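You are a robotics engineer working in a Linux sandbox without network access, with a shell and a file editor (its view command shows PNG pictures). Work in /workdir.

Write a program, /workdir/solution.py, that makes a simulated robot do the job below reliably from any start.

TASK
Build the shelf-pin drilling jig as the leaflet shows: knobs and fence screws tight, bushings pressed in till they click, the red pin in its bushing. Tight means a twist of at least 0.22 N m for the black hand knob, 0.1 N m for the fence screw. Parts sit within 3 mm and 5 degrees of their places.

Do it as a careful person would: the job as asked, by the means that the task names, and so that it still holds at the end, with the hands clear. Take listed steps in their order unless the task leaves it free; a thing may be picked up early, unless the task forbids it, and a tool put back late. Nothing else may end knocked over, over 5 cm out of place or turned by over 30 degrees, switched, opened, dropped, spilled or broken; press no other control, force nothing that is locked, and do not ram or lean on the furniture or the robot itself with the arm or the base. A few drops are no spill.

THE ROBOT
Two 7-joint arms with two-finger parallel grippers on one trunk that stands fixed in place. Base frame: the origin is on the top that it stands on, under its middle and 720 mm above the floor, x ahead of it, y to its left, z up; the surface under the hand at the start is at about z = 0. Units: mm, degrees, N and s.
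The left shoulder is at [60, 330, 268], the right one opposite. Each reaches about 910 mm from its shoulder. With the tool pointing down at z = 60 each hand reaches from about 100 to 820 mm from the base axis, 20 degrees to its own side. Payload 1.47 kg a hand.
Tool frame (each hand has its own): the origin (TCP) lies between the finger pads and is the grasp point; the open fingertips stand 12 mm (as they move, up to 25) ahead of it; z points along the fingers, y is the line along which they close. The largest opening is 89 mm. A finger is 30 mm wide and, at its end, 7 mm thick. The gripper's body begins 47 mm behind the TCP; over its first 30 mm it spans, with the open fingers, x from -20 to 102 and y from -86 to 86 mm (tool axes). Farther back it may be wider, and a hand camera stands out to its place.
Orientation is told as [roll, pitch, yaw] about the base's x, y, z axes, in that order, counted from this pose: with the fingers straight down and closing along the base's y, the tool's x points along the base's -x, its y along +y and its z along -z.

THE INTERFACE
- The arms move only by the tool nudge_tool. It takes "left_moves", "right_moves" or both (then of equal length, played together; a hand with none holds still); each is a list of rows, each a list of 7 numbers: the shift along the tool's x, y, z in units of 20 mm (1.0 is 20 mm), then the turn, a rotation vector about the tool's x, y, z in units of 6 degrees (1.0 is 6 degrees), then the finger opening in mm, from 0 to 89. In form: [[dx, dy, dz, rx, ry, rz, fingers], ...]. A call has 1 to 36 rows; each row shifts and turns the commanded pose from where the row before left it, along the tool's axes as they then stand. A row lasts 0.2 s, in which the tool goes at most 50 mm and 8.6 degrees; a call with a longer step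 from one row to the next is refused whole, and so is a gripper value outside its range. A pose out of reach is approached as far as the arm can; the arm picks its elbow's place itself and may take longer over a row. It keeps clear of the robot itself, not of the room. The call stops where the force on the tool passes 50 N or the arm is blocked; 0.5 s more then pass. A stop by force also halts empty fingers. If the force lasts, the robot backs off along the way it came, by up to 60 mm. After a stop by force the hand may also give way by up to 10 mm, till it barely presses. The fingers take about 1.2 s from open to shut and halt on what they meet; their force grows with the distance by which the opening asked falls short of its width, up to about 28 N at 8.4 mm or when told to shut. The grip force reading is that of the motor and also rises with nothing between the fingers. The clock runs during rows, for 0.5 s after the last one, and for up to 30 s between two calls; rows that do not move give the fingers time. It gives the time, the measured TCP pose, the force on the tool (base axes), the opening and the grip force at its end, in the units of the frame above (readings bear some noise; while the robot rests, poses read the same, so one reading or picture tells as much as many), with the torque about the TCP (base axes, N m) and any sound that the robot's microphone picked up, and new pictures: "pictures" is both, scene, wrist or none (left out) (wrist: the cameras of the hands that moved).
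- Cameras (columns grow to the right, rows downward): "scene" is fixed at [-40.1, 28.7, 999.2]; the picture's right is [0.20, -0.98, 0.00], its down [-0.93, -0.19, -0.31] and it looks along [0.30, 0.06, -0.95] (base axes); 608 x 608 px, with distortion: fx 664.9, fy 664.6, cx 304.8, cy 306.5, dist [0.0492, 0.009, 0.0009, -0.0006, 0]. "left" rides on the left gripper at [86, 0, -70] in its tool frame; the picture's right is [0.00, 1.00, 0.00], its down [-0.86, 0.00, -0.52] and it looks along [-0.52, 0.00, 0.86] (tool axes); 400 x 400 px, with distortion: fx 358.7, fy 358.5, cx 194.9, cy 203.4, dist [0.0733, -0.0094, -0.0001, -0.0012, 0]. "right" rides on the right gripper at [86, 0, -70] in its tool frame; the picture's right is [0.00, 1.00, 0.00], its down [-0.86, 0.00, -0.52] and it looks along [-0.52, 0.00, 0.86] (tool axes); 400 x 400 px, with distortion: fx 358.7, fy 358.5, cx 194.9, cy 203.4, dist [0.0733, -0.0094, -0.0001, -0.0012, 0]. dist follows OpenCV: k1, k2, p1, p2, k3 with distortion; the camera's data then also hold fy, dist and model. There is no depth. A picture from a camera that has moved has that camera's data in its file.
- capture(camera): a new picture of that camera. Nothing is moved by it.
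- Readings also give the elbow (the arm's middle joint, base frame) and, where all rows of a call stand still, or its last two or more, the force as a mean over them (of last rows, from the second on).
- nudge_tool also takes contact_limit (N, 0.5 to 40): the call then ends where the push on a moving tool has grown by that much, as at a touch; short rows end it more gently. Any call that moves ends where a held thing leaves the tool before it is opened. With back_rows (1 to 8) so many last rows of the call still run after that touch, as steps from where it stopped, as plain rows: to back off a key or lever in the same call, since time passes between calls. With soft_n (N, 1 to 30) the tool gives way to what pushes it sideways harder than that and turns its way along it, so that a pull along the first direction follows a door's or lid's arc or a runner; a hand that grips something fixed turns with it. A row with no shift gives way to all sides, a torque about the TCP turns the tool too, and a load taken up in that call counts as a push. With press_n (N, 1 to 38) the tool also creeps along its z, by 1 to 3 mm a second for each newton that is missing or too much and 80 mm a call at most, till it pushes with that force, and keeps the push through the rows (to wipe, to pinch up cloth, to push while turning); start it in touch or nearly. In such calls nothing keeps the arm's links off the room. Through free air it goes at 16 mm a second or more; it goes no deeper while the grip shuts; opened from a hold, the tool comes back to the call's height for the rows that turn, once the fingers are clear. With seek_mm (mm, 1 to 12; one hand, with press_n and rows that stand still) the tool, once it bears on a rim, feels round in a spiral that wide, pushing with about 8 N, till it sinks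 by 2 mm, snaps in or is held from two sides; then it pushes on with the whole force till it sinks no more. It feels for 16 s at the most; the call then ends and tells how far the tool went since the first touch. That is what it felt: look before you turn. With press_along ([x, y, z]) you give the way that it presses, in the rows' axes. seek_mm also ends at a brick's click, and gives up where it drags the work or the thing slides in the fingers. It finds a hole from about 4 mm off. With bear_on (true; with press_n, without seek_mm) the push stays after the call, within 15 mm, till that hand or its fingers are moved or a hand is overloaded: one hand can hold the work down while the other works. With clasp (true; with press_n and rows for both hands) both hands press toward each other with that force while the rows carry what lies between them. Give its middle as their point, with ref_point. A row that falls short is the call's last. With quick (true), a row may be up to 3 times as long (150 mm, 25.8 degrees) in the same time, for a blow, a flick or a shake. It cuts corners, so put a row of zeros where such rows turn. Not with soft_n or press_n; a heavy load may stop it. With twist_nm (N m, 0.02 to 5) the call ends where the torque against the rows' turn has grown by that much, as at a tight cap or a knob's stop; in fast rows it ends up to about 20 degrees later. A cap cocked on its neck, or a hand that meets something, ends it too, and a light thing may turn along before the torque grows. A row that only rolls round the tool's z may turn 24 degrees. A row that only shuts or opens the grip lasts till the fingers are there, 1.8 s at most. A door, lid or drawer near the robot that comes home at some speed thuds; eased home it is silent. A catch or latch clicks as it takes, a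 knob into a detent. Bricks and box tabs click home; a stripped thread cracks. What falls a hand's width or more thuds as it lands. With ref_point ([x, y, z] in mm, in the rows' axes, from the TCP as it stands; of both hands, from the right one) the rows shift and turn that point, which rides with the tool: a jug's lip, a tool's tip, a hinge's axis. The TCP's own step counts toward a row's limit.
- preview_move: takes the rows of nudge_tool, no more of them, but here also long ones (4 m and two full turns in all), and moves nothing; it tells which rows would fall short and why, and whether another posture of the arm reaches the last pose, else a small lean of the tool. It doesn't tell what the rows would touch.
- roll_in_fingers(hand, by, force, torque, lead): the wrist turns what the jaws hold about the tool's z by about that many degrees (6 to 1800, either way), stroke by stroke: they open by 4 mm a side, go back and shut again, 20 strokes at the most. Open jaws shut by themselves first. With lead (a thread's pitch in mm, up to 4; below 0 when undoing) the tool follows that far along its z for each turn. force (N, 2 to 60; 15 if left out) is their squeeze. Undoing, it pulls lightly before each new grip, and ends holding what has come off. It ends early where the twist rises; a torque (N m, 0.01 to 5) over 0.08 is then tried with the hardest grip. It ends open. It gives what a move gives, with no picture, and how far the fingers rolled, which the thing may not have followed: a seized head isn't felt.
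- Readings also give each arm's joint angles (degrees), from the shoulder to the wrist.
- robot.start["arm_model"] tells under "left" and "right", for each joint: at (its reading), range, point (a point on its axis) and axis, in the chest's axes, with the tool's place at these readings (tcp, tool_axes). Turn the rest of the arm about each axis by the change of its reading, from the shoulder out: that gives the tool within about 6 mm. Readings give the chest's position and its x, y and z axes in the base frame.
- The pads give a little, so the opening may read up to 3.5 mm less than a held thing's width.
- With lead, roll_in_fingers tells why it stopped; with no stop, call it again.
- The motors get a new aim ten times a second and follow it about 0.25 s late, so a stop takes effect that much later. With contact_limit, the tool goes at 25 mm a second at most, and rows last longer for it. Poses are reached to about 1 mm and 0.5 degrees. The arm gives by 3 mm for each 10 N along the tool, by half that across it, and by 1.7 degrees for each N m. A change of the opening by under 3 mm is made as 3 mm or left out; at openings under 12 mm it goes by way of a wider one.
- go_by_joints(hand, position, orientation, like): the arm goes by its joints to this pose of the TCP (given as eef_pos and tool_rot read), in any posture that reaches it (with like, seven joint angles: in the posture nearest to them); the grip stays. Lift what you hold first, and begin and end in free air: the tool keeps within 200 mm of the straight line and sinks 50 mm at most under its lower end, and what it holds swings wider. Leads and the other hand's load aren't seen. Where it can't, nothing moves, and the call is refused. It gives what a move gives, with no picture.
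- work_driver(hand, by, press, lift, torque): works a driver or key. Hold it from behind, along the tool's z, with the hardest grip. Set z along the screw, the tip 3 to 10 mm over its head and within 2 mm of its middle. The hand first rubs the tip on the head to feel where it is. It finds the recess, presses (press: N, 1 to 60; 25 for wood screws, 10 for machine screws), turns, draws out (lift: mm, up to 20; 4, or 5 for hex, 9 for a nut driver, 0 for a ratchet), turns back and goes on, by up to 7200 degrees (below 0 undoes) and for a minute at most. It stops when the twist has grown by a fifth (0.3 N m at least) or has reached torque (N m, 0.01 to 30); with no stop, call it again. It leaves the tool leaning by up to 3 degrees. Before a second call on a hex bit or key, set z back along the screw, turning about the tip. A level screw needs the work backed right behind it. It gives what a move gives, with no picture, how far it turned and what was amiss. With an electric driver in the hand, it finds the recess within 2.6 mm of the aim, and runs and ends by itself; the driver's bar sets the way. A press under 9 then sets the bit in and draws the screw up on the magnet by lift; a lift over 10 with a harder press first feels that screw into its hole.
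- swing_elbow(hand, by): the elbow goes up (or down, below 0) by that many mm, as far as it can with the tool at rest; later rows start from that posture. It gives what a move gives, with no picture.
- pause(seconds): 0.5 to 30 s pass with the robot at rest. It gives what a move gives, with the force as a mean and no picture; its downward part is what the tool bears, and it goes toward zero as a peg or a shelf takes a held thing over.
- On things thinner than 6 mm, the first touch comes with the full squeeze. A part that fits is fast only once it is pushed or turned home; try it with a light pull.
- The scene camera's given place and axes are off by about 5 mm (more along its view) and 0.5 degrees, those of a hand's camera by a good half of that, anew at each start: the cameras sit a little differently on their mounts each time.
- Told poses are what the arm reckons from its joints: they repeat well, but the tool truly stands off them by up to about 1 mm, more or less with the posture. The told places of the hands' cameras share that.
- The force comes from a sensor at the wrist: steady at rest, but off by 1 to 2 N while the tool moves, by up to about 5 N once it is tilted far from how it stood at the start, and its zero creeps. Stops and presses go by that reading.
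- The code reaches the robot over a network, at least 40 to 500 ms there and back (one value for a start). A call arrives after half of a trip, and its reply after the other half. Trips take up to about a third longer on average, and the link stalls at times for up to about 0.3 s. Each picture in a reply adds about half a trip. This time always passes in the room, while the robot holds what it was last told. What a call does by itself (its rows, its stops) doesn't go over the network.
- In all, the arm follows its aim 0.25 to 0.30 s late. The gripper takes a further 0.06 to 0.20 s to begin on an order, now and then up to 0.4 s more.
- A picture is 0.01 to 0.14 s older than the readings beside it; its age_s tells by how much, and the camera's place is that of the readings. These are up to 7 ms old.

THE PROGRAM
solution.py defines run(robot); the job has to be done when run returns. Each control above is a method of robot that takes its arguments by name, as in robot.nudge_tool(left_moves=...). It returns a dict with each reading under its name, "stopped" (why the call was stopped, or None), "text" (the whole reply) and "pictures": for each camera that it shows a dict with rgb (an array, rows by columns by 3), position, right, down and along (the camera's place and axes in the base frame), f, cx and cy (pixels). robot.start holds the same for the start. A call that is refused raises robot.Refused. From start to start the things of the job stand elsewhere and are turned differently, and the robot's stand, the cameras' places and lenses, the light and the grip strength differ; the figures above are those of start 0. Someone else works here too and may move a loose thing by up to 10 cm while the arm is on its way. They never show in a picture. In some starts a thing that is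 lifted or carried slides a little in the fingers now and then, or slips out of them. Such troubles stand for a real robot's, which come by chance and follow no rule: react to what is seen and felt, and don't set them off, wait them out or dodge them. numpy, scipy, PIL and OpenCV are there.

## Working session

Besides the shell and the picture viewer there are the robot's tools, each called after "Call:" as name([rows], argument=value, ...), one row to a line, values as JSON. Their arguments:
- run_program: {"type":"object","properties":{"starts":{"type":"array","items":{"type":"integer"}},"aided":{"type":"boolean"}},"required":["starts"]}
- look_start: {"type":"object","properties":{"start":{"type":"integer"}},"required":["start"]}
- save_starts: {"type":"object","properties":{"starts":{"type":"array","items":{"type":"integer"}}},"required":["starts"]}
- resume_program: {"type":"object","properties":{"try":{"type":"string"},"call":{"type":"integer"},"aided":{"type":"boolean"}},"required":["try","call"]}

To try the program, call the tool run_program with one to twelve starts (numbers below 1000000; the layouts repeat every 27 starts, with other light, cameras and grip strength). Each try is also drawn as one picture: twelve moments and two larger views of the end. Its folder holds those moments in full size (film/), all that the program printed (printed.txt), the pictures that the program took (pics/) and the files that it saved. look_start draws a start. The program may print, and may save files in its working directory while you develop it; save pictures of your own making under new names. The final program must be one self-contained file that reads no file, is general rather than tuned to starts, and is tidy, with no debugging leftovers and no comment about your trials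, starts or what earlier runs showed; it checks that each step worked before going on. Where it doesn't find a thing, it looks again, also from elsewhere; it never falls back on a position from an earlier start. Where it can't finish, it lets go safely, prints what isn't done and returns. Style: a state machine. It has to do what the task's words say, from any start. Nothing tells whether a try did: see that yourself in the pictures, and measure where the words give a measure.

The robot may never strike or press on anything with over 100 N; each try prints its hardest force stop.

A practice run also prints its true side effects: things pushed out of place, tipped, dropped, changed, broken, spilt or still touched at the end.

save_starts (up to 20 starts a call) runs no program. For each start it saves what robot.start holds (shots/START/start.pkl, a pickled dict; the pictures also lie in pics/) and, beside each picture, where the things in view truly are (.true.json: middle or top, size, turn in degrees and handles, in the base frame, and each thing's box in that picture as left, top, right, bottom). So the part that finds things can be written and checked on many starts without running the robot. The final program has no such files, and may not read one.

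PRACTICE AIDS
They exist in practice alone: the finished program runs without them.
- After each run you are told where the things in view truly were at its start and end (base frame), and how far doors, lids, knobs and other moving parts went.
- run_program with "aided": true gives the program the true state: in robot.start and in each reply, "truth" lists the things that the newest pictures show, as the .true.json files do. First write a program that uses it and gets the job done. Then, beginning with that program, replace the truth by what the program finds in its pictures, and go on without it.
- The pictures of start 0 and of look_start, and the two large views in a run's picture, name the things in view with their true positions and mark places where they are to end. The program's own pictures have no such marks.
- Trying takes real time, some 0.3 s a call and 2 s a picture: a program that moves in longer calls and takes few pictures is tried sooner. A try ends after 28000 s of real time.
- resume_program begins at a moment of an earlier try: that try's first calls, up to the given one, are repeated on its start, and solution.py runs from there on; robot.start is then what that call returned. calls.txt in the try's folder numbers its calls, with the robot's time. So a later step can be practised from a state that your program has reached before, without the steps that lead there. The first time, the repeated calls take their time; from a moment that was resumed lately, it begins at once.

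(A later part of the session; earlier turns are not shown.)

```bash
cd /workdir && cat src/a_head.py src/e_hand.py
```

```text
"""Builds the shelf-pin drilling jig with two arms, their wrist cameras and their sense of touch.

Lengths are in mm, angles in degrees. A pose is (x, y, heading, height of the top). A thing's own y
runs along its length; on the jig, x points from the guide bar to the fence and y to the pin's end.
"""
from collections import namedtuple
from contextlib import suppress
from functools import cached_property, partial
from operator import itemgetter

import cv2
import numpy as np
from scipy.ndimage import gaussian_filter1d, maximum_filter
from scipy.optimize import minimize
from scipy.spatial.transform import Rotation

# The measures of the kit, on the jig and on the trays.
BAR_X, FENCE_X = -22, 25
STUD_YS, SCREW_YS, BUSHING_YS = (-125, 125), (70, -70), (-80, -48, -16, 16, 48, 80)
BASE_TOP, STUD_TOP, SPACER_TOP, BAR_TOP, WASHER_TOP, KNOB_TOP = 18, 74, 38, 56, 58, 80.5
BUSHING_TOP, PIN_TOP, FENCE_TOP, LOOSE_SCREW_TOP, SCREW_TOP = 65, 82, 34, 44, 38.3
PEGS, PEG_RADIUS, PEG_TOP = [(-26, 30), (-26, -30)], 7, 30
STAND_SIZE, STAND_TOP, DRIVER_TOP, PANEL_TOP, PANEL_FOOT = (35, 52, 70), 70, 226, 29.4, 93.7
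LEAFLET_HALF, LEAFLET_LENGTH, LEAFLET_LEAN = 210, 300, 26
LOBE, THREAD_PITCH, KNOB_TWIST = 360 / 7, 1.25, 0.34


class Trouble(Exception):
    """A step did not work."""


class OutOfReach(Trouble):
    """An arm fell short of its aim."""


def turn(angle, axis="z"):
    return Rotation.from_euler(axis, angle, degrees=True).as_matrix()


def spot(pose, x, y):
    """Where the point (x, y) of a thing with this pose lies."""
    return np.asarray(pose[:2], float) + turn(pose[2])[:2, :2] @ (x, y)


def apart(one, other):
    """The level distance between two places or poses."""
    return np.hypot(one[0] - other[0], one[1] - other[1])


def bearing(start, end):
    return np.degrees(np.arctan2(end[1] - start[1], end[0] - start[0]))


def wrap(angle, period):
    return (angle + period / 2) % period - period / 2


def ramp(value, low, high):
    return np.clip((value - low) / (high - low), 0, 1)


def robust_solve(matrix, values, prior, scale):
    """Least squares that ignores outliers; gives the solution and what it leaves unexplained."""
    weights = np.ones(len(values))
    for width in (4 * scale, 2 * scale, scale, scale, scale):
        weighted = matrix.T * weights
        solution = np.linalg.solve(weighted @ matrix + np.diag(prior), weighted @ values)
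        rest = values - matrix @ solution
        weights = 1 / (1 + (rest / width) ** 2) ** 2
    return solution, rest


# ---------------------------------------------------------------- the space that things take up

Block = namedtuple("Block", "origin axes low high")


def box(pose, size):
    """The block of a thing with this half width, half length and height."""
    return Block(np.array([pose[0], pose[1], pose[3]]), turn(pose[2]), -np.array(size), np.array([*size[:2], 0]))


def post(place, top, radius, height):
    """Three blocks that make up an upright cylinder."""
    return [box((*place[:2], heading, top), (0.54 * radius, 0.93 * radius, height)) for heading in (0, 60, 120)]


def swollen(blocks, margin):
    return [block._replace(low=block.low - margin, high=block.high + margin) for block in blocks]


def corners(block, height):
    """The corners of the block's part above this height."""
    points = block.origin + np.stack(np.meshgrid(*zip(block.low, block.high)), -1).reshape(-1, 3) @ block.axes.T
    return points + np.maximum(0, height - points[:, 2:]) * block.axes[:, 2] / block.axes[2, 2]


def lattice(low, high, step):
    """Points that fill the box between two corners."""
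    lines = [np.linspace(a, b, int(abs(b - a) / step) + 2) for a, b in zip(low, high)]
    return np.stack(np.meshgrid(*lines), -1).reshape(-1, 3)


def clearance(points, blocks):
    """The least distance from the points to the blocks, below zero where they reach in."""
    least = np.inf
    for origin, axes, low, high in blocks:
        local = (points - origin) @ axes
        out = np.maximum(low - local, local - high)
        least = min(least, (np.linalg.norm(np.maximum(out, 0), axis=1) + np.minimum(out.max(1), 0)).min())
    return least


# ---------------------------------------------------------------- the hands

DOWN = np.diag([-1.0, 1.0, -1.0])
SHOULDERS = {"left": (60, 330), "right": (60, -330)}
WIDE, ALONG = 89, -90
LOW, HIGH = 160, 320
PARKS = {"left": (300, 540, HIGH), "right": (300, -540, HIGH)}
PARKED_JOINTS = {"left": [-41, -30, 0, 122, 0, 88, 49], "right": [-41, -30, 0, 122, 0, 88, -131]}

# A held thing: its kind, its width between the fingers, where the middle of its top lies in tool axes,
# its heading less the tool's yaw, the hand's place and yaw when it took the thing, its tilt (AWRY
# if that is not known), and how often it has failed to go into its seat.
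Load = namedtuple("Load", "kind width offset skew origin yaw tilt failures", defaults=[0, 0])
AWRY = 1


def fingertips(opening):
    """How far the fingertips stand ahead of the TCP."""
    return np.interp(opening, (28, 36, 45, 60, 89), (25.2, 24.6, 23.5, 21.2, 12.3))


def hand_shape(opening):
    """Points that fill the fingers and the body of a hand, in tool axes."""
    half, tip = opening / 2, fingertips(opening)
    finger = np.vstack([lattice((-14.5, half, tip - 17), (14.5, half + 7, tip), 4),
                        lattice((-15, half, tip - 38), (15, half + 12, tip - 17), 6),
                        lattice((-20, half, -47), (20, half + 24, tip - 38), 12),
                        lattice((-20, 0, -77), (20, half + 42, -47), 12)])
    return np.vstack([finger, finger * (1, -1, 1), lattice((20, -35, -110), (110, 35, -47), 18),
                      lattice((-45, -45, -250), (45, 45, -77), 30)])


class Hand:
    """An arm with its gripper and its camera. The tool points down unless it is swung; its yaw is not wrapped."""

    def __init__(self, robot, side):
        self.robot, self.side, self.reply = robot, side, robot.start
        self.correction, self.bias, self.lens_to_tcp = np.zeros(6), np.zeros(3), None
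        self.aim, self.axes, self.load = self.tcp, self.tool, None
        self.opening, self.is_swung = min(WIDE, float(self.width)), False

    def reading(self, name):
        return np.array(self.reply[f"{self.side}_{name}"], float)

    @property
    def tcp(self):
        return self.reading("eef_pos") - self.bias

    @property
    def tool(self):
        return Rotation.from_euler("xyz", self.reading("tool_rot"), degrees=True).as_matrix() @ DOWN

    @property
    def width(self):
        return self.reading("gripper_width")

    @property
    def twist(self):
        return self.reading("wrist_torque")[2]

    @property
    def heard_click(self):
        return any(sound in str(self.reply.get("heard")) for sound in ("click", "snap"))

    @property
    def yaw(self):
        """The yaw that is thought commanded, with as many whole turns as the wrist has made."""
        wrist = self.joints[6] * (1 if self.side == "left" else -1)
        near = bearing(SHOULDERS[self.side], self.tcp) - 180 + wrist
        return near + wrap(bearing((0, 0), -self.axes[:2, 0]) - near, 360)

    @property
    def joints(self):
        return self.reading("joint angles")

    def reaches(self, place):
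        """Whether the arm stretches as far as this place."""
        return np.hypot(apart(place, SHOULDERS[self.side]), place[2] - 32) < 700

    def yaw_range(self, place):
        """The yaws that the wrist allows over this place."""
        azimuth = bearing(SHOULDERS[self.side], place)
        return azimuth - 345, azimuth - 12

    def allowed_yaw(self, place, yaw):
        """The yaw over this place that comes nearest to the given one."""
        low, high = self.yaw_range(place)
        return np.clip((low + high) / 2 + wrap(yaw - (low + high) / 2, 360), low + 1, high - 1)

    def shape(self, place, axes, opening=None):
        """Points that fill the hand and its load with the TCP at this place."""
        points = hand_shape(self.width if opening is None else opening)
        if self.load:
            x, y, height = self.load.kind.size
            own = lattice((-x, -y, -height), (x, y, 0), 20) @ (DOWN @ turn(self.load.skew)).T
            points = np.vstack([points, self.load.offset + own])
        return place + points @ axes.T

    def note(self, reply, astray=False):
        """Takes in a reply, draws the pose that is thought commanded towards the measured one, and checks the load."""
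        self.reply = reply
        error = Rotation.from_matrix(self.tool @ self.axes.T).as_rotvec()
        astray = astray or np.linalg.norm(self.tcp - self.aim) > 3 or np.degrees(np.linalg.norm(error)) > 4
        if astray or np.linalg.norm(self.reading("contact_force")) < 2.5:
            trust = 1 if astray else 0.5
            self.aim = self.aim + trust * (self.tcp - self.aim)
            self.axes = Rotation.from_rotvec(trust * error).as_matrix() @ self.axes
        if self.load and self.width < self.load.width - 3.5:
            name, self.load = self.load.kind.name, None
            raise Trouble(f"the {name} has slipped from the fingers")

    def play(self, path, **options):
        """Runs a list of (place, tool axes) as rows; tells whether the robot stopped it."""
        for first in range(0, len(path), 36):
            rows = []
            for place, axes in path[first:first + 36]:
                shift = self.axes.T @ (place - self.aim) / 20
                spin = Rotation.from_matrix(self.axes.T @ axes).as_rotvec(degrees=True) / 6
                rows.append([float(value) for value in (*shift, *spin, self.opening)])
                self.aim, self.axes = place, axes
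            self.reply = self.robot.nudge_tool(**{f"{self.side}_moves": rows}, **options)
            if self.reply["stopped"]:
                break
        self.note(self.reply, astray=bool(self.reply["stopped"]))
        return bool(self.reply["stopped"])

    def line(self, waypoints, step, spin=8):
        """The path through a list of (place, yaw), in short enough rows."""
        path, start, yaw = [], self.aim, self.yaw
        for end, end_yaw in waypoints:
            end = np.array(end, float)
            count = int(np.ceil(max(np.linalg.norm(end - start) / step, abs(end_yaw - yaw) / spin, 1)))
            places, yaws = np.linspace(start, end, count + 1)[1:], np.linspace(yaw, end_yaw, count + 1)[1:]
            path += [(place, turn(angle) @ DOWN) for place, angle in zip(places, yaws)]
            start, yaw = end, end_yaw
        return path

    def follow(self, path, **options):
        """Plays a path till the arm gets to its end or the robot stops it; tells whether it did that."""
        end, axes = path[-1]
        for _ in range(3):
            if self.play(path, **options):
                return True
            gap, path = np.linalg.norm(self.tcp - end), path[-1:]
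            if gap < 6:
                return False
            if gap > 40 or np.degrees(Rotation.from_matrix(axes.T @ self.axes).magnitude()) > 8:
                break
        raise OutOfReach(f"the {self.side} hand did not get to its place")

    def move(self, *waypoints, step=40):
        """Goes through free air by a list of (place, yaw)."""
        path = self.line(waypoints, step)
        if self.follow(path + path[-1:]):
            raise Trouble(f"the {self.side} hand was stopped on its way")

    def settle(self, place, yaw):
        """Goes a short way, and corrects till the hand and the foot of its load are measured to be there."""
        place, foot = np.array(place, float), (0, 0, -max(60, self.load.kind.size[2] if self.load else 0))
        self.move((place, yaw), step=15)
        for _ in range(4):
            shift, error = place - self.tcp, Rotation.from_matrix(turn(yaw) @ DOWN @ self.tool.T).as_rotvec()
            worst = max(np.linalg.norm(shift * (1, 1, 0.5)), np.linalg.norm((shift + np.cross(error, foot))[:2]))
            if worst < 0.5 and np.degrees(np.linalg.norm(error)) < 0.5:
                break
            self.play([(self.aim + 0.6 * shift, Rotation.from_rotvec(0.6 * error).as_matrix() @ self.axes)])

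    def glide(self, place, step, limit=None, **options):
        """Goes straight to a place without turning; tells whether a touch of `limit` newtons ended that."""
        places = np.linspace(self.aim, place, int(np.linalg.norm(place - self.aim) / step) + 2)[1:]
        return self.follow([(place, self.axes) for place in places], **({"contact_limit": limit} if limit else {}), **options)

    def slide(self, height, step, limit=None):
        """Glides up or down."""
        return self.glide(np.array([*self.aim[:2], height]), step, limit)

    def swing(self, place, axes):
        """Goes straight through free air to a pose in which the tool need not point down."""
        spin = Rotation.from_matrix(axes @ self.axes.T).as_rotvec(degrees=True)
        count = int(max(np.linalg.norm(place - self.aim) / 20, np.linalg.norm(spin) / 5)) + 1
        path = [(self.aim + part * (place - self.aim), Rotation.from_rotvec(part * spin, degrees=True).as_matrix() @ self.axes)
                for part in np.linspace(0, 1, count + 1)[1:]]
        if self.follow(path + path[-1:]):
            raise Trouble(f"the {self.side} hand was stopped on its way")

    def stand_up(self):
        """Draws a swung hand back along its fingers, and points it down again."""
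        if self.axes[2, 2] > -0.99:
            with suppress(OutOfReach):
                self.swing(self.aim - 170 * self.axes[:, 2], self.axes)
            self.swing(self.aim, Rotation.align_vectors([0, 0, -1], self.axes[:, 2])[0].as_matrix() @ self.axes)

    def roll(self, angle, spin=23, **options):
        """Turns clockwise, seen from above; tells whether the robot stopped that."""
        angles = np.linspace(0, angle, int(abs(angle) / spin) + 2)[1:]
        return self.play([(self.aim, self.axes @ turn(part)) for part in angles], **options)

    def seek(self):
        """Feels round for a hole with the held thing, and pushes it in."""
        rows = [[0, 0, 0, 0, 0, 0, self.opening]] * 2
        self.note(self.robot.nudge_tool(**{f"{self.side}_moves": rows}, press_n=6, seek_mm=3), astray=True)

    def take_posture(self, joints):
        """Brings the arm into the posture nearest to these joint angles, with the tool where it is."""
        pose = {"position": self.reading("eef_pos").tolist(), "orientation": self.reading("tool_rot").tolist()}
        self.note(self.robot.go_by_joints(hand=self.side, like=[float(angle) for angle in joints], **pose), astray=True)

    def swing_out(self):
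        """Swings the elbow outwards, so that the arm can fold further."""
        if self.joints[2] > -25:
            self.is_swung = True
            self.take_posture(self.joints + (-45 - self.joints[2]) * np.array([-0.7, 0, 1, 0, 1, 0, -0.7]))

    def unwind(self):
        """Gives the parked arm its usual posture again."""
        self.is_swung = False
        if abs(self.joints - PARKED_JOINTS[self.side]).max() > 30:
            self.take_posture(PARKED_JOINTS[self.side])

    def grip(self, opening):
        self.opening = opening
        self.play([(self.aim, self.axes)])

    def look(self):
        picture = self.robot.capture(camera=self.side)["pictures"][self.side]
        tcp, half, tip = self.tcp, self.width / 2, fingertips(self.width)
        if self.lens_to_tcp is not None:
            tcp[:2] = (picture["position"] + camera_axes(picture) @ self.lens_to_tcp)[:2]
        margin = 7 if self.lens_to_tcp is None else 1.5
        fingers = [Block(tcp, self.tool, np.array([-15, low, -60]) - margin, np.array([15, high, tip]) + margin)
                   for low, high in ((half, half + 40), (-half - 40, -half))]
        return View(picture, self.correction, tcp, self.tool, fingers)

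    def calibrate(self, views, correction):
        """Takes the camera's correction, and ties the pose readings to the camera's poses in these views."""
        matrix = np.vstack([np.c_[np.eye(3, 2), camera_axes(view.picture)] for view in views])
        gaps = np.concatenate([view.tcp - view.picture["position"] for view in views])
        solution = np.linalg.lstsq(matrix, gaps, rcond=None)[0]
        self.correction, self.lens_to_tcp = correction, solution[2:]
        self.shift_readings((*solution[:2], 0))

    def shift_readings(self, excess):
        self.bias, self.aim = self.bias + excess, self.aim - excess
```

Call:
run_program(starts=[193,167,170,175], aided=true)

```text
start 193: the program ran to its end; ended at 682 s after 342 calls; force stops 0; side effects: none; picture: runs/045_start193/film.png
truly, at the start (base frame, mm): jig base middle [220.0, 10.0, 37.0], turned -90.0 degrees; guide bar middle [332.0, -21.0, 9.0], turned -95.0 degrees; jig fence middle [397.0, 8.0, 10.0], turned -86.0 degrees; jig spacer middle [308.0, 206.0, 10.0], turned -101.0 degrees; fender washer middle [204.0, -215.0, 29.0], turned -90.0 degrees; jig spacer middle [309.0, 282.0, 10.0], turned -89.0 degrees; fender washer middle [204.0, -274.0, 29.0], turned -89.0 degrees; index pin middle [256.0, -295.0, 26.0], turned -90.0 degrees; drill bushing middle [204.0, 315.0, 21.0], turned -90.0 degrees; drill bushing middle [204.0, 265.0, 21.0], turned -90.0 degrees; drill bushing middle [204.0, 215.0, 21.0], turned -90.0 degrees; drill bushing middle [256.0, 315.0, 21.0], turned -90.0 degrees; drill bushing middle [256.0, 265.0, 21.0], turned -90.0 degrees; drill bushing middle [256.0, 215.0, 21.0], turned -90.0 degrees; black hand knob middle [406.0, 203.0, 11.0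], turned -104.0 degrees; fence screw middle [256.0, -195.0, 21.0], turned -90.0 degrees
truly, at the end (base frame, mm): jig base middle [220.0, 10.0, 37.0], turned -90.0 degrees; guide bar middle [198.0, 11.0, 47.0], turned -91.0 degrees; jig fence middle [397.0, 8.0, 10.0], turned -86.0 degrees; fender washer middle [197.0, -115.0, 57.0], turned -72.0 degrees; fender washer middle [204.0, -274.0, 29.0], turned -89.0 degrees; index pin middle [256.0, -295.0, 26.0], turned -90.0 degrees; drill bushing middle [204.0, 315.0, 21.0], turned -90.0 degrees; drill bushing middle [204.0, 265.0, 21.0], turned -90.0 degrees; drill bushing middle [204.0, 215.0, 21.0], turned -90.0 degrees; drill bushing middle [256.0, 315.0, 21.0], turned -90.0 degrees; drill bushing middle [256.0, 265.0, 21.0], turned -90.0 degrees; drill bushing middle [256.0, 215.0, 21.0], turned -90.0 degrees; black hand knob middle [406.0, 203.0, 11.0], turned -104.0 degrees; fence screw middle [256.0, -195.0, 21.0], turned -90.0 degrees; black hand knob middle [283.0, 379.0, 11.0], turned -50.0 degrees; fence screw middle [256.0, -245.0, 21.0], turned -90.0 degrees
fit washer 2: the left hand did not get to its place
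fit washer 2: the right hand did not get to its place
fit washer 2: the left hand did not get to its place
fit washer 2: the right hand did not get to its place
fit washer 2: the left hand did not get to its place
fit washer 2: the right hand did not get to its place
fit washer 2: the left hand did not get to its place
Not done: "fit washer 2" and all that follows it.
calls 342 t 681.9 cpu 73

start 167: the program ran to its end; ended at 1406 s after 754 calls; force stops 0; side effects: none; picture: runs/045_start167/film.png
truly, at the start (base frame, mm): jig base middle [270.0, 60.0, 37.0], turned -90.0 degrees; guide bar middle [380.0, 44.0, 9.0], turned -95.0 degrees; jig fence middle [443.0, 30.0, 10.0], turned -90.0 degrees; jig spacer middle [365.0, 285.0, 10.0], turned -86.0 degrees; fender washer middle [268.0, -183.0, 19.0], turned -83.0 degrees; jig spacer middle [372.0, 380.0, 10.0], turned -69.0 degrees; fender washer middle [254.0, -225.0, 29.0], turned -90.0 degrees; index pin middle [306.0, -245.0, 26.0], turned -90.0 degrees; drill bushing middle [254.0, 365.0, 21.0], turned -90.0 degrees; drill bushing middle [254.0, 315.0, 21.0], turned -90.0 degrees; drill bushing middle [254.0, 265.0, 21.0], turned -90.0 degrees; drill bushing middle [306.0, 365.0, 21.0], turned -90.0 degrees; drill bushing middle [306.0, 315.0, 21.0], turned -90.0 degrees; drill bushing middle [306.0, 265.0, 21.0], turned -90.0 degrees; black hand knob middle [428.0, 290.0, 11.0], turned -97.0 degrees; fence screw middle [306.0, -145.0, 21.0], turned -90.0 degrees
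truly, at the end (base frame, mm): jig base middle [271.0, 61.0, 37.0], turned -91.0 degrees; guide bar middle [249.0, 60.0, 47.0], turned -91.0 degrees; jig fence middle [296.0, 61.0, 24.0], turned -91.0 degrees; index pin middle [250.0, 140.0, 59.0], turned -90.0 degrees; drill bushing middle [248.0, 12.0, 53.0], turned -91.0 degrees; drill bushing middle [249.0, 76.0, 53.0], turned -91.0 degrees; drill bushing middle [250.0, 140.0, 53.0], turned -90.0 degrees; drill bushing middle [249.0, 44.0, 53.0], turned -91.0 degrees; drill bushing middle [248.0, -20.0, 53.0], turned -91.0 degrees; drill bushing middle [249.0, 108.0, 53.0], turned -90.0 degrees; black hand knob middle [250.0, 186.0, 69.0], turned -134.0 degrees; fence screw middle [297.0, 131.0, 21.0], turned -168.0 degrees; black hand knob middle [247.0, -64.0, 69.0], turned -118.0 degrees; fence screw middle [295.0, -9.0, 21.0], turned -164.0 degrees; pressure bar middle [283.0, 520.0, 15.0], turned -90.0 degrees; maple strip middle [280.0, 570.0, 16.0], turned -91.0 degrees
The jig is built.
calls 754 t 1405.6 cpu 23

start 170: the program ran to its end; ended at 1654 s after 741 calls; force stops 0; side effects: none; picture: runs/045_start170/film.png
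truly, at the start (base frame, mm): jig base middle [270.0, 60.0, 37.0], turned -90.0 degrees; guide bar middle [385.0, 32.0, 9.0], turned -90.0 degrees; jig fence middle [440.0, 55.0, 10.0], turned -91.0 degrees; jig spacer middle [424.0, 216.0, 10.0], turned -109.0 degrees; fender washer middle [250.0, -181.0, 24.0], turned -101.0 degrees; jig spacer middle [368.0, 292.0, 10.0], turned -116.0 degrees; fender washer middle [254.0, -225.0, 29.0], turned -90.0 degrees; index pin middle [306.0, -245.0, 26.0], turned -90.0 degrees; drill bushing middle [254.0, 365.0, 21.0], turned -90.0 degrees; drill bushing middle [254.0, 315.0, 21.0], turned -90.0 degrees; drill bushing middle [254.0, 265.0, 21.0], turned -90.0 degrees; drill bushing middle [306.0, 365.0, 21.0], turned -90.0 degrees; drill bushing middle [306.0, 315.0, 21.0], turned -90.0 degrees; drill bushing middle [306.0, 265.0, 21.0], turned -90.0 degrees; black hand knob middle [368.0, 221.0, 11.0], turned -91.0 degrees; fence screw middle [306.0, -145.0, 21.0], turned -90.0 degrees
truly, at the end (base frame, mm): jig base middle [266.0, 67.0, 37.0], turned -88.0 degrees; guide bar middle [244.0, 66.0, 47.0], turned -88.0 degrees; jig fence middle [291.0, 68.0, 24.0], turned -88.0 degrees; index pin middle [241.0, 146.0, 59.0], turned -88.0 degrees; drill bushing middle [246.0, 18.0, 53.0], turned -89.0 degrees; drill bushing middle [247.0, -14.0, 53.0], turned -88.0 degrees; drill bushing middle [243.0, 82.0, 53.0], turned -90.0 degrees; drill bushing middle [245.0, 50.0, 53.0], turned -88.0 degrees; drill bushing middle [241.0, 146.0, 53.0], turned -88.0 degrees; drill bushing middle [242.0, 114.0, 53.0], turned -89.0 degrees; black hand knob middle [240.0, 192.0, 69.0], turned -130.0 degrees; fence screw middle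 [293.0, -2.0, 21.0], turned -162.0 degrees; black hand knob middle [247.0, -58.0, 69.0], turned -100.0 degrees; fence screw middle [289.0, 138.0, 21.0], turned -164.0 degrees; pressure bar middle [283.0, 520.0, 15.0], turned -90.0 degrees; maple strip middle [280.0, 570.0, 16.0], turned -91.0 degrees
The jig is built.
calls 741 t 1653.4 cpu 22

start 175: the program ran to its end; ended at 1735 s after 848 calls; force stops 0; side effects: none; picture: runs/045_start175/film.png
truly, at the start (base frame, mm): jig base middle [270.0, 60.0, 37.0], turned -90.0 degrees; guide bar middle [372.0, 91.0, 9.0], turned -93.0 degrees; jig fence middle [439.0, 29.0, 10.0], turned -87.0 degrees; jig spacer middle [443.0, 169.0, 10.0], turned -77.0 degrees; fender washer middle [248.0, -184.0, 19.0], turned -92.0 degrees; jig spacer middle [378.0, 269.0, 10.0], turned -63.0 degrees; fender washer middle [261.0, -240.0, 24.0], turned -87.0 degrees; index pin middle [306.0, -245.0, 26.0], turned -90.0 degrees; drill bushing middle [254.0, 365.0, 21.0], turned -90.0 degrees; drill bushing middle [254.0, 315.0, 21.0], turned -90.0 degrees; drill bushing middle [254.0, 265.0, 21.0], turned -90.0 degrees; drill bushing middle [306.0, 365.0, 21.0], turned -90.0 degrees; drill bushing middle [306.0, 315.0, 21.0], turned -90.0 degrees; drill bushing middle [306.0, 265.0, 21.0], turned -90.0 degrees; black hand knob middle [454.0, 254.0, 11.0], turned -112.0 degrees; fence screw middle [306.0, -145.0, 21.0], turned -90.0 degrees
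truly, at the end (base frame, mm): jig base middle [269.0, 58.0, 37.0], turned -89.0 degrees; guide bar middle [247.0, 57.0, 47.0], turned -89.0 degrees; jig fence middle [293.0, 59.0, 24.0], turned -89.0 degrees; index pin middle [246.0, 137.0, 59.0], turned -91.0 degrees; drill bushing middle [247.0, 73.0, 53.0], turned -90.0 degrees; drill bushing middle [247.0, 41.0, 53.0], turned -90.0 degrees; drill bushing middle [245.0, 137.0, 53.0], turned -90.0 degrees; drill bushing middle [248.0, -23.0, 53.0], turned -89.0 degrees; drill bushing middle [248.0, 9.0, 53.0], turned -90.0 degrees; drill bushing middle [246.0, 105.0, 53.0], turned -89.0 degrees; black hand knob middle [244.0, 183.0, 69.0], turned -149.0 degrees; fence screw middle [295.0, -11.0, 21.0], turned -165.0 degrees; black hand knob middle [249.0, -67.0, 69.0], turned -141.0 degrees; fence screw middle [292.0, 129.0, 21.0], turned -168.0 degrees; pressure bar middle [283.0, 520.0, 15.0], turned -90.0 degrees; maple strip middle [280.0, 570.0, 16.0], turned -91.0 degrees
fit guide bar 1: the fingers do not get round the guide bar
The jig is built.
calls 848 t 1734.9 cpu 32
```

```bash
cd /workdir && cat tr.sh rec.sh; W=170 ./tr.sh 045_start193 "fit washer 2" "give up" spot_jig | head -90
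```

```text
#!/bin/bash
# tr.sh run from to [exclude] : compact trace
sed -n "/== $2/,/== ${3:-zzzz}/p" /workdir/runs/$1/trace.txt | grep -v "${4:-\.settle\|travel.move\|^   look\|^      T}" | sed 's/STOP stopped in row/STOP/; s/(.* hand): the force on the tool changed.*/touch/; s/-0.0 /0 /g; s/ 0.0 / 0 /g; s/\[0.0 /[0 /g; s/ Tz-\?0.0[012]//; s/\[-\?0\(\.[0-5]\)\? -\?0\(\.[0-5]\)\? \(-\?[0-9.]*\)\] F/y\3 F/; s/ F\[-\?0\(\.[0-9]\)\? -\?0\(\.[0-9]\)\? -\?0\(\.[0-9]\)\?\]//' | cut -c1-${W:-150}
#!/bin/bash
# rec.sh run : summary of the recoveries
grep "^==\|^!!\|DROP\|   fallen .*\[[0-9, ]*\] \[\|hand_over.grip\|set_down.slide\|Traceback\|Error" /workdir/runs/$1/trace.txt | sed 's/ call \([0-9]*\) t.*/ c\1/; s/Trouble//; s/\] \[[-0-9. ]*\] F.* w / w /; s/J\[.*//' | awk '/^==/{if($2$3$4$5!=last)printf "\n%s", $0; else printf " |%s", $NF; last=$2$3$4$5; sub(/c[0-9]+$/,"",last); next}{printf " ;%s",$0}' | cut -c1-${W:-700}
== fit washer 2 call 150 t 284.6
#151 290 l travel.move [299.8 539.1 320.8] y-90.0 w 35.6 J[-6 -26 -15]  
#152 292 l unwind.take_posture [299.6 539.2 320.5] y-90.1 w 35.6 J[-42 1 0]  
#153 297 l travel.move [207.3 -274.9 238.6] y-119.7 w 35.6 J[-62 97 59]  
!! fit washer 2 OutOfReach('the left hand did not get to its place')
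#154 303 l travel.move [301.5 539.5 319.4] y-90.2 w 35.6 J[-40 -0 -0]  
#155 307 l travel.move [331.0 179.1 319.8] y-90.2 w 88.8 J[-26 37 26]  
   look 38
#157 313 l travel.move [231.9 378.6 319.2] y-90.2 w 88.8 J[-28 6 6]  
   look 39
#159 315 l travel.move [282.0 459.1 319.6] y-90.2 w 88.8 J[-31 1 0]  
   look 40
#161 317 l travel.move [332.4 378.8 320.3] y-90.0 w 88.8 J[-27 12 8]  
   look 41
#163 320 l travel.move [332.8 168.3 319.4] y-90.0 w 88.8 J[-20 36 23]  
   look 42
#165 322 l travel.move [261.3 168.1 319.8] y-89.9 w 88.8 J[-13 31 25]  
   look 43
#167 324 l travel.move [131.4 148.8 319.2] y-90.0 w 88.8 J[-2 29 30]  
   look 44
#169 329 l travel.move [300.0 540.5 319.7] y-89.9 w 88.8 J[-32 -7 -4]  
#170 333 r travel.move [310.1 -151.6 319.6] y-89.7 w 88.8 J[-12 33 22]  
   look 45
#172 335 r travel.move [210.5 -181.9 319.8] y-89.8 w 88.8 J[-4 25 22]  
   look 46
#174 338 r travel.move [259.0 -402.5 320.0] y-90.2 w 88.8 J[-12 -4 -4]  
   look 47
#176 343 r travel.move [130.7 -112.0 320.3] y-90.2 w 88.8 J[9 32 30]  
   look 48
   find fence [42, 43] [396.2 9.1 3.5 20.0] 1.00*0.54 [175.5 64.0 -0.5 20.0] 0.91*0.48 [443.3 -41.7 0.2 20.0] 0.50*0.51 [443.2 -8.9 0.2 20.0] 0.48*0.52
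   find knob [39, 40, 41, 42, 43] [282.8 380.4 0 22.5] 1.00*0.66 [406.2 203.4 0 22.5] 1.00*0.59
   find bushing [39, 40, 41, 42, 43] [204.1 316.9 0 33.0] 1.00*0.97 [256.0 267.3 0 33.0] 0.96*0.97 [256.0 317.0 0 33.0] 0.96*0.97 [204.0 267.1 0 33.0] 0.98*0.94 [204.0 21
   find pin [45, 46] [255.7 -293.3 0 49.0] 0.88*0.84
   find washer [45, 46] [204.5 -273.6 0 30.0] 1.00*1.00
   find screw [45, 46] [256.5 -243.9 0 38.0] 0.91*0.79 [256.7 -193.8 0 38.0] 0.90*0.78 [206.6 -211.1 0 38.0] 0.64*0.62 [207.3 -275.5 0 38.0] 0.59*0.44
   find driver [45, 46] [353.8 -251.9 0 226.0] 0.95*0.91
   find washer [39, 40, 41, 42, 43, 44, 45, 46, 47, 48] [204.3 -273.7 0 30.0] 0.62*0.93 [255.8 261.1 0 20.0] 0.46*0.56 [201.6 261.5 0 20.0] 0.43*0.53 [255.5 218.7 0 30.0]
== fit washer 2 call 177 t 342.6
#178 350 r travel.move [204.7 -274.8 320.2] y-119.9 w 34.0 J[-5 11 10]  
#179 352 r swing_out.take_posture [204.3 -274.8 319.9] y-120.0 w 34.0 J[49 -12 -11]  
#180 354 r travel.move [204.5 -274.7 160.3] y-119.9 w 34.0 J[43 -20 -20]  
   look 49
#182 355 r travel.move [204.4 -274.6 105.7] y-120.0 w 34.0 J[56 -47 -47]  
   look 50
   fit parts tray/examine [49, 50] [229.92 -245.04 -0.26 18.00] d [1.52 -0.90 -0.21] 0.64
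   find washer [49, 50] [204.9 -273.7 0 30.0] 1.00*1.00
#184 357 r settle.move [206.3 -273.9 76.2] y-112.8 w 34.0 J[69 -72 -72]  
#185 358 r settle.move [207.0 -274.5 72.9] [-0.2 -0.6 -111.8] w 34.0 J[69 -74 -73]  
#186 359 r settle.move [207.6 -273.7 71.9] y-111.2 w 34.0 J[68 -75 -74]  
!! fit washer 2 OutOfReach('the right hand did not get to its place')
#187 360 r free_hands.grip [207.8 -273.7 71.7] y-111.2 w 44.0 J[68 -75 -74]  
#188 362 r free_hands.slide [207.0 -272.9 160.3] y-111.2 w 44.0 J[81 -44 -45]  
#189 366 r travel.move [299.7 -540.2 320.7] y-90.0 w 44.0 J[94 -24 -62]  
#190 369 r unwind.take_posture [299.5 -540.6 319.8] y-90.2 w 44.0 J[-38 -2 -1]  
#191 372 l travel.move [330.8 178.6 319.5] y-89.9 w 88.8 J[-20 34 22]  
   look 51
#193 378 l travel.move [248.0 316.9 319.9] y-89.9 w 88.8 J[-18 11 10]  
   look 52
#195 380 l travel.move [299.0 396.9 319.2] y-89.9 w 88.8 J[-23 4 3]  
   look 53
#197 382 l travel.move [348.3 316.7 319.1] y-89.9 w 88.8 J[-20 16 10]  
   look 54
#199 385 l travel.move [346.9 106.7 319.7] y-89.9 w 88.8 J[-14 40 20]  
   look 55
#201 387 l travel.move [277.2 107.9 319.2] y-90.1 w 88.8 J[-8 36 24]  
   look 56
#203 389 l travel.move [148.0 88.3 320.3] y-90.1 w 88.8 J[4 36 32]  
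   look 57
#205 394 l travel.move [300.2 540.6 318.6] y-90.1 w 88.8 J[-22 -15 -8]  
#206 397 r travel.move [325.8 -212.0 321.0] y-89.8 w 88.8 J[-25 32 23]  
   look 58
#208 399 r travel.move [226.4 -243.0 320.2] y-89.8 w 88.8 J[-18 21 20]  
   look 59
#210 402 r travel.move [275.5 -463.7 320.2] y-89.8 w 88.8 J[-26 -4 -3]  
   look 60
#212 407 r travel.move [146.7 -172.7 320.9] y-90.0 w 88.8 J[-2 25 26]  
   look 61
   find fence [55, 56] [396.2 9.2 3.4 20.0] 1.00*0.63 [175.1 -13.1 -0.4 20.0] 0.96*0.36 [443.1 -9.6 0.1 20.0] 0.49*0.52 [443.2 -33.5 0.3 20.0] 0.46*0.54
   find knob [52, 53, 54, 55, 56] [282.8 380.3 0 22.5] 1.00*0.73 [406.0 203.4 0 22.5] 1.00*0.51
   find bushing [52, 53, 54, 55, 56] [204.2 316.5 0 33.0] 1.00*0.97 [256.1 316.6 0 33.0] 1.00*0.97 [204.2 266.7 0 33.0] 1.00*0.96 [204.2 216.9 0 33.0] 0.98*0.96 [256.1 26
   find pin [58, 59] [255.7 -294.0 0 49.0] 0.86*1.00
   find washer [58, 59] [204.3 -273.9 0 30.0] 0.98*1.00
   find screw [58, 59] [256.7 -244.0 0 38.0] 0.82*0.75 [257.0 -194.0 0 38.0] 0.73*0.77 [206.7 -213.2 0 38.0] 0.55*0.48 [207.1 -277.1 0 38.0] 0.48*0.46
   find driver [58, 59] [353.1 -251.7 -2.2 226.0] 0.58*0.92
   find washer [52, 53, 54, 55, 56, 57, 58, 59, 60, 61] [204.2 -273.7 0 30.0] 0.71*0.96 [202.7 268.5 0 30.0] 0.51*0.52 [203.2 318.7 0 30.0] 0.48*0.53 [201.4 211.3 0 20.0]
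== fit washer 2 call 213 t 407.1
#214 419 r travel.move [298.0 -541.5 320.3] y-89.9 w 88.8 J[-30 -8 -4]  
#215 424 l travel.move [205.9 -274.8 294.0] y-89.9 w 34.0 J[-69 108 47]  
!! fit washer 2 OutOfReach('the left hand did not get to its place')
#216 430 l travel.move [300.3 540.8 316.3] y-90.0 w 34.0 J[-20 -16 -8]  
```

View /workdir/runs/045_start193/film.png

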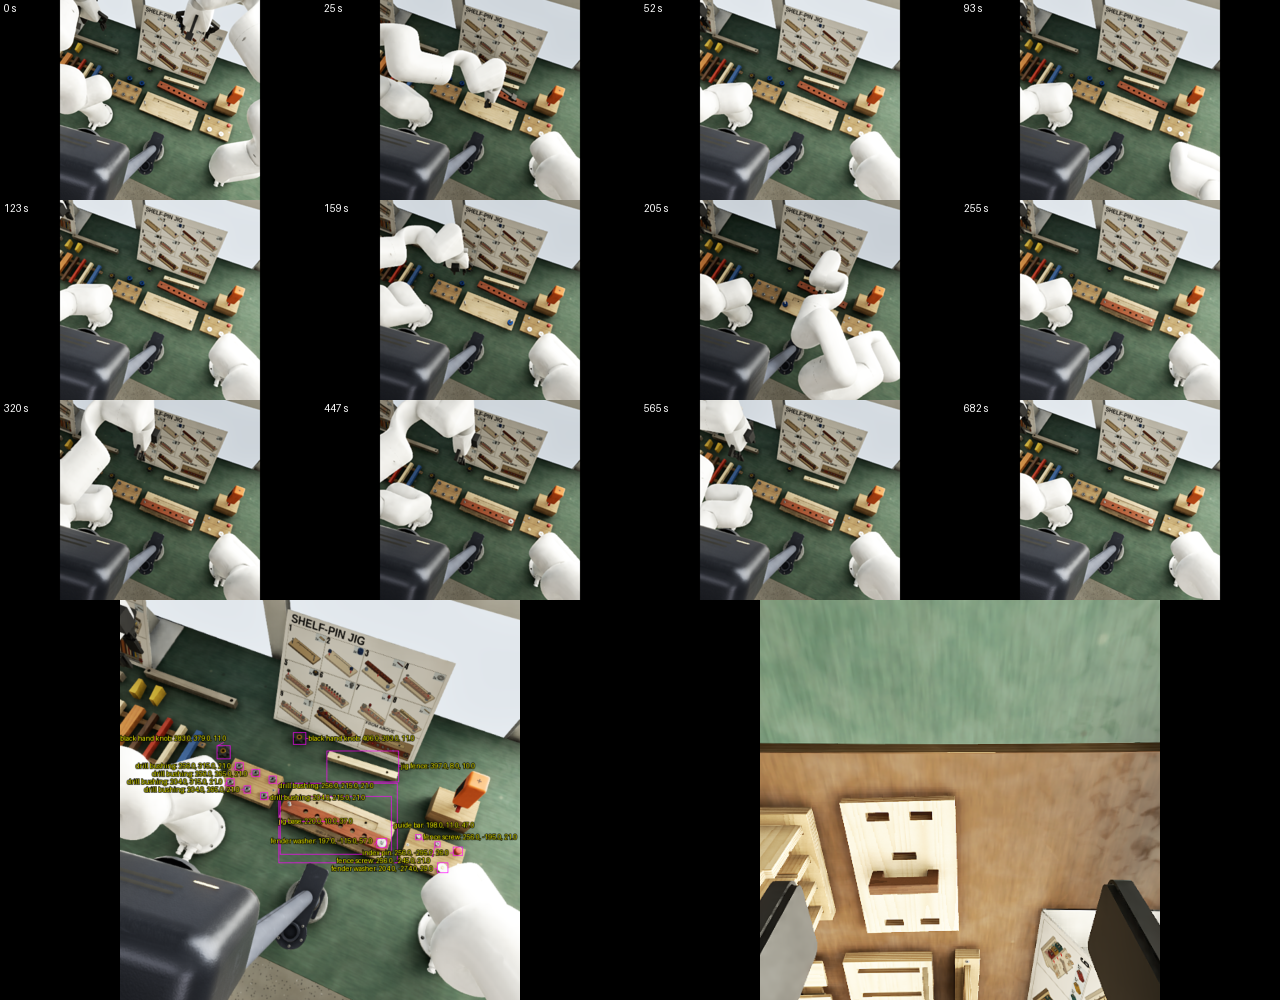

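```bash
cd /workdir && ls runs | tr '\n' ' '; echo; grep -n "" runs/045_start193/calls.txt | sed -n 150,158p | cut -c1-400; for r in $(ls runs | grep -E "start(4|31|139|166|58|85|112)$"); do echo "--- $r"; grep -E "^#[0-9]+ [0-9]+ l .*\[20[0-9]\.[0-9] -27[0-9]" runs/$r/trace.txt 2>/dev/null | cut -c1-170 | head -8; done; cat kin.py | head -60
```

```text
002_start1 004_start0 005_start0 006_start0 007_start0 008_start0 009_start0 010_start0 011_start0 012_start0 013_start0 014_start0 015_start0 016_start0 017_start0 018_start0 019_start0 020_start0 021_start14 021_start21 021_start3 021_start4 021_start5 021_start9 022_start31 022_start40 023_start40 024_start1 024_start14 025_start1 025_start14 026_start31 027_start31 027_start40 028_start31 028_start40 029_start31 030_start31 031_start56 031_start62 031_start70 031_start77 032_start56 033_start81 033_start83 033_start87 033_start88 033_start91 033_start93 035_start108 035_start119 035_start124 036_start135 036_start139 036_start146 037_start139 037_start146 038_start166 038_start172 038_start176 038_start181 039_start166 040_start176 041_start176 042_start176 043_start176 044_start176 045_start167 045_start170 045_start175 045_start193 
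150:150 284.7 s capture
151:151 290.0 s nudge_tool
152:152 291.6 s go_by_joints
153:153 297.3 s nudge_tool
154:154 303.2 s nudge_tool
155:155 307.2 s nudge_tool
156:156 307.3 s capture
157:157 313.4 s nudge_tool
158:158 313.5 s capture
--- 021_start4
--- 022_start31
--- 026_start31
--- 027_start31
--- 028_start31
#167 318 l move.follow [204.7 -274.1 160.2] [-0.1 0.0 -109.9] F[0.2 0.3 -0.2] Tz0.00 w 32.6  
#169 320 l move.follow [204.7 -274.4 104.7] [-0.1 0.0 -109.8] F[0.3 0.0 0.0] Tz-0.01 w 32.6  
#171 322 l move.follow [204.4 -273.4 64.7] [-0.1 0.0 -109.8] F[0.1 0.1 0.1] Tz0.00 w 32.6  
#172 324 l glide.follow [204.5 -272.8 50.0] [-0.1 0.0 -109.8] F[0.2 0.0 0.0] Tz0.00 w 32.6  
#173 325 l take.grip [204.6 -272.9 50.3] [-0.1 0.0 -110.3] F[0.3 0.0 0.3] Tz0.00 w 23.5  
#174 327 l glide.follow [204.8 -272.8 75.3] [-0.1 -0.1 -110.3] F[0.2 0.1 -0.3] Tz-0.01 w 23.5  
--- 029_start31
--- 030_start31
--- 036_start139
--- 037_start139
--- 038_start166
#196 409 l travel.move [204.0 -274.5 160.8] [-0.1 0.1 -159.9] F[0.2 0.2 -0.3] Tz0.02 w 35.6 J[44 47 -32]  
#198 411 l travel.move [204.7 -275.1 105.0] [-0.1 0.1 -159.9] F[0.2 0.5 -0.2] Tz0.02 w 35.6 J[45 44 -34]  
#200 415 l travel.move [204.0 -274.0 248.5] [0.0 -0.2 -110.0] F[0.3 0.3 0.3] Tz0.01 w 35.6 J[50 40 -22]  
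#261 554 l travel.move [203.1 -274.9 160.6] [-0.2 -0.1 -119.9] F[0.3 0.4 -0.3] Tz0.01 w 33.9 J[-64 119 43]  
#263 555 l travel.move [203.8 -274.6 105.4] [-0.2 -0.1 -119.9] F[0.1 0.4 0.0] Tz0.01 w 33.9 J[-64 123 46]  
#265 558 l settle.move [203.0 -274.5 64.6] [-0.2 0.0 -110.2] F[0.2 0.3 0.1] Tz0.01 w 33.9 J[-64 123 50]  
#266 558 l pinch.settle [203.1 -274.5 65.0] [-0.2 0.0 -110.2] F[0.2 0.6 0.0] Tz0.00 w 33.9 J[-64 123 50]  
#267 561 l pinch.slide [203.5 -274.6 50.5] [-0.2 0.0 -110.2] F[0.3 0.3 0.1] Tz0.02 w 33.9 J[-65 124 51]  
--- 039_start166
import pickle,numpy as np
from scipy.spatial.transform import Rotation as R
from scipy.optimize import least_squares
from prog import turn,DOWN
def model(start,side):
    S=pickle.load(open(f'shots/{start}/start.pkl','rb')); return S['arm_model'][side],np.array(S['chest position']),S
def fk(M,c,q):
    J=[dict(at=a,point=p,axis=x) for a,p,x in zip(M['at'],M['point'],M['axis'])]; Rm=np.eye(3); t=np.zeros(3); pts=[]
    for j,a in zip(J,q):
        p=np.array(j['point']); pts.append(Rm@p+t+c); r=R.from_rotvec(np.radians(a-j['at'])*np.array(j['axis'])).as_matrix()
        t=Rm@(p-r@p)+t; Rm=Rm@r
    return Rm@np.array(M['tcp'])+t+c,Rm@np.array(M['tool_axes']).T,np.array(pts)
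def ik(M,c,p,yaw,q0,fix={}):
    def f(q):
        P,A,_=fk(M,c,q); return np.r_[P-p,R.from_matrix(A@(turn(yaw)@DOWN).T).as_rotvec()*200,[(q[k]-v)*0.3 for k,v in fix.items()]]
    r=least_squares(f,q0); return r.x,np.linalg.norm(r.fun[:6])
if __name__=='__main__':
    for s in (81,87): print(model(s,'left')[1])
    M,c,S=model(87,'left'); 
    for p,j in (((254,365.4,67),(-24,23,24)),((254,365,51.9),(12,-37,-38)),((254,365,77),(12,-34,-34)),((254,365.6,51.4),(30,-64,-62)),((296.8,61,45.3),(-44,96,20)),((297.9,66.3,62.2),(-28,79,23)),((445,30.4,32.5),(-10,49,-38))):
        q,e=ik(M,c,p,-90,[j[0],-10,j[1],140,j[2],60,80],{0:j[0],2:j[1],4:j[2]}); P=fk(M,c,q)[2]; print(p,np.round(q),round(e,1),'elbow',np.round(P[3]),'wrist',np.round(P[5]))
```

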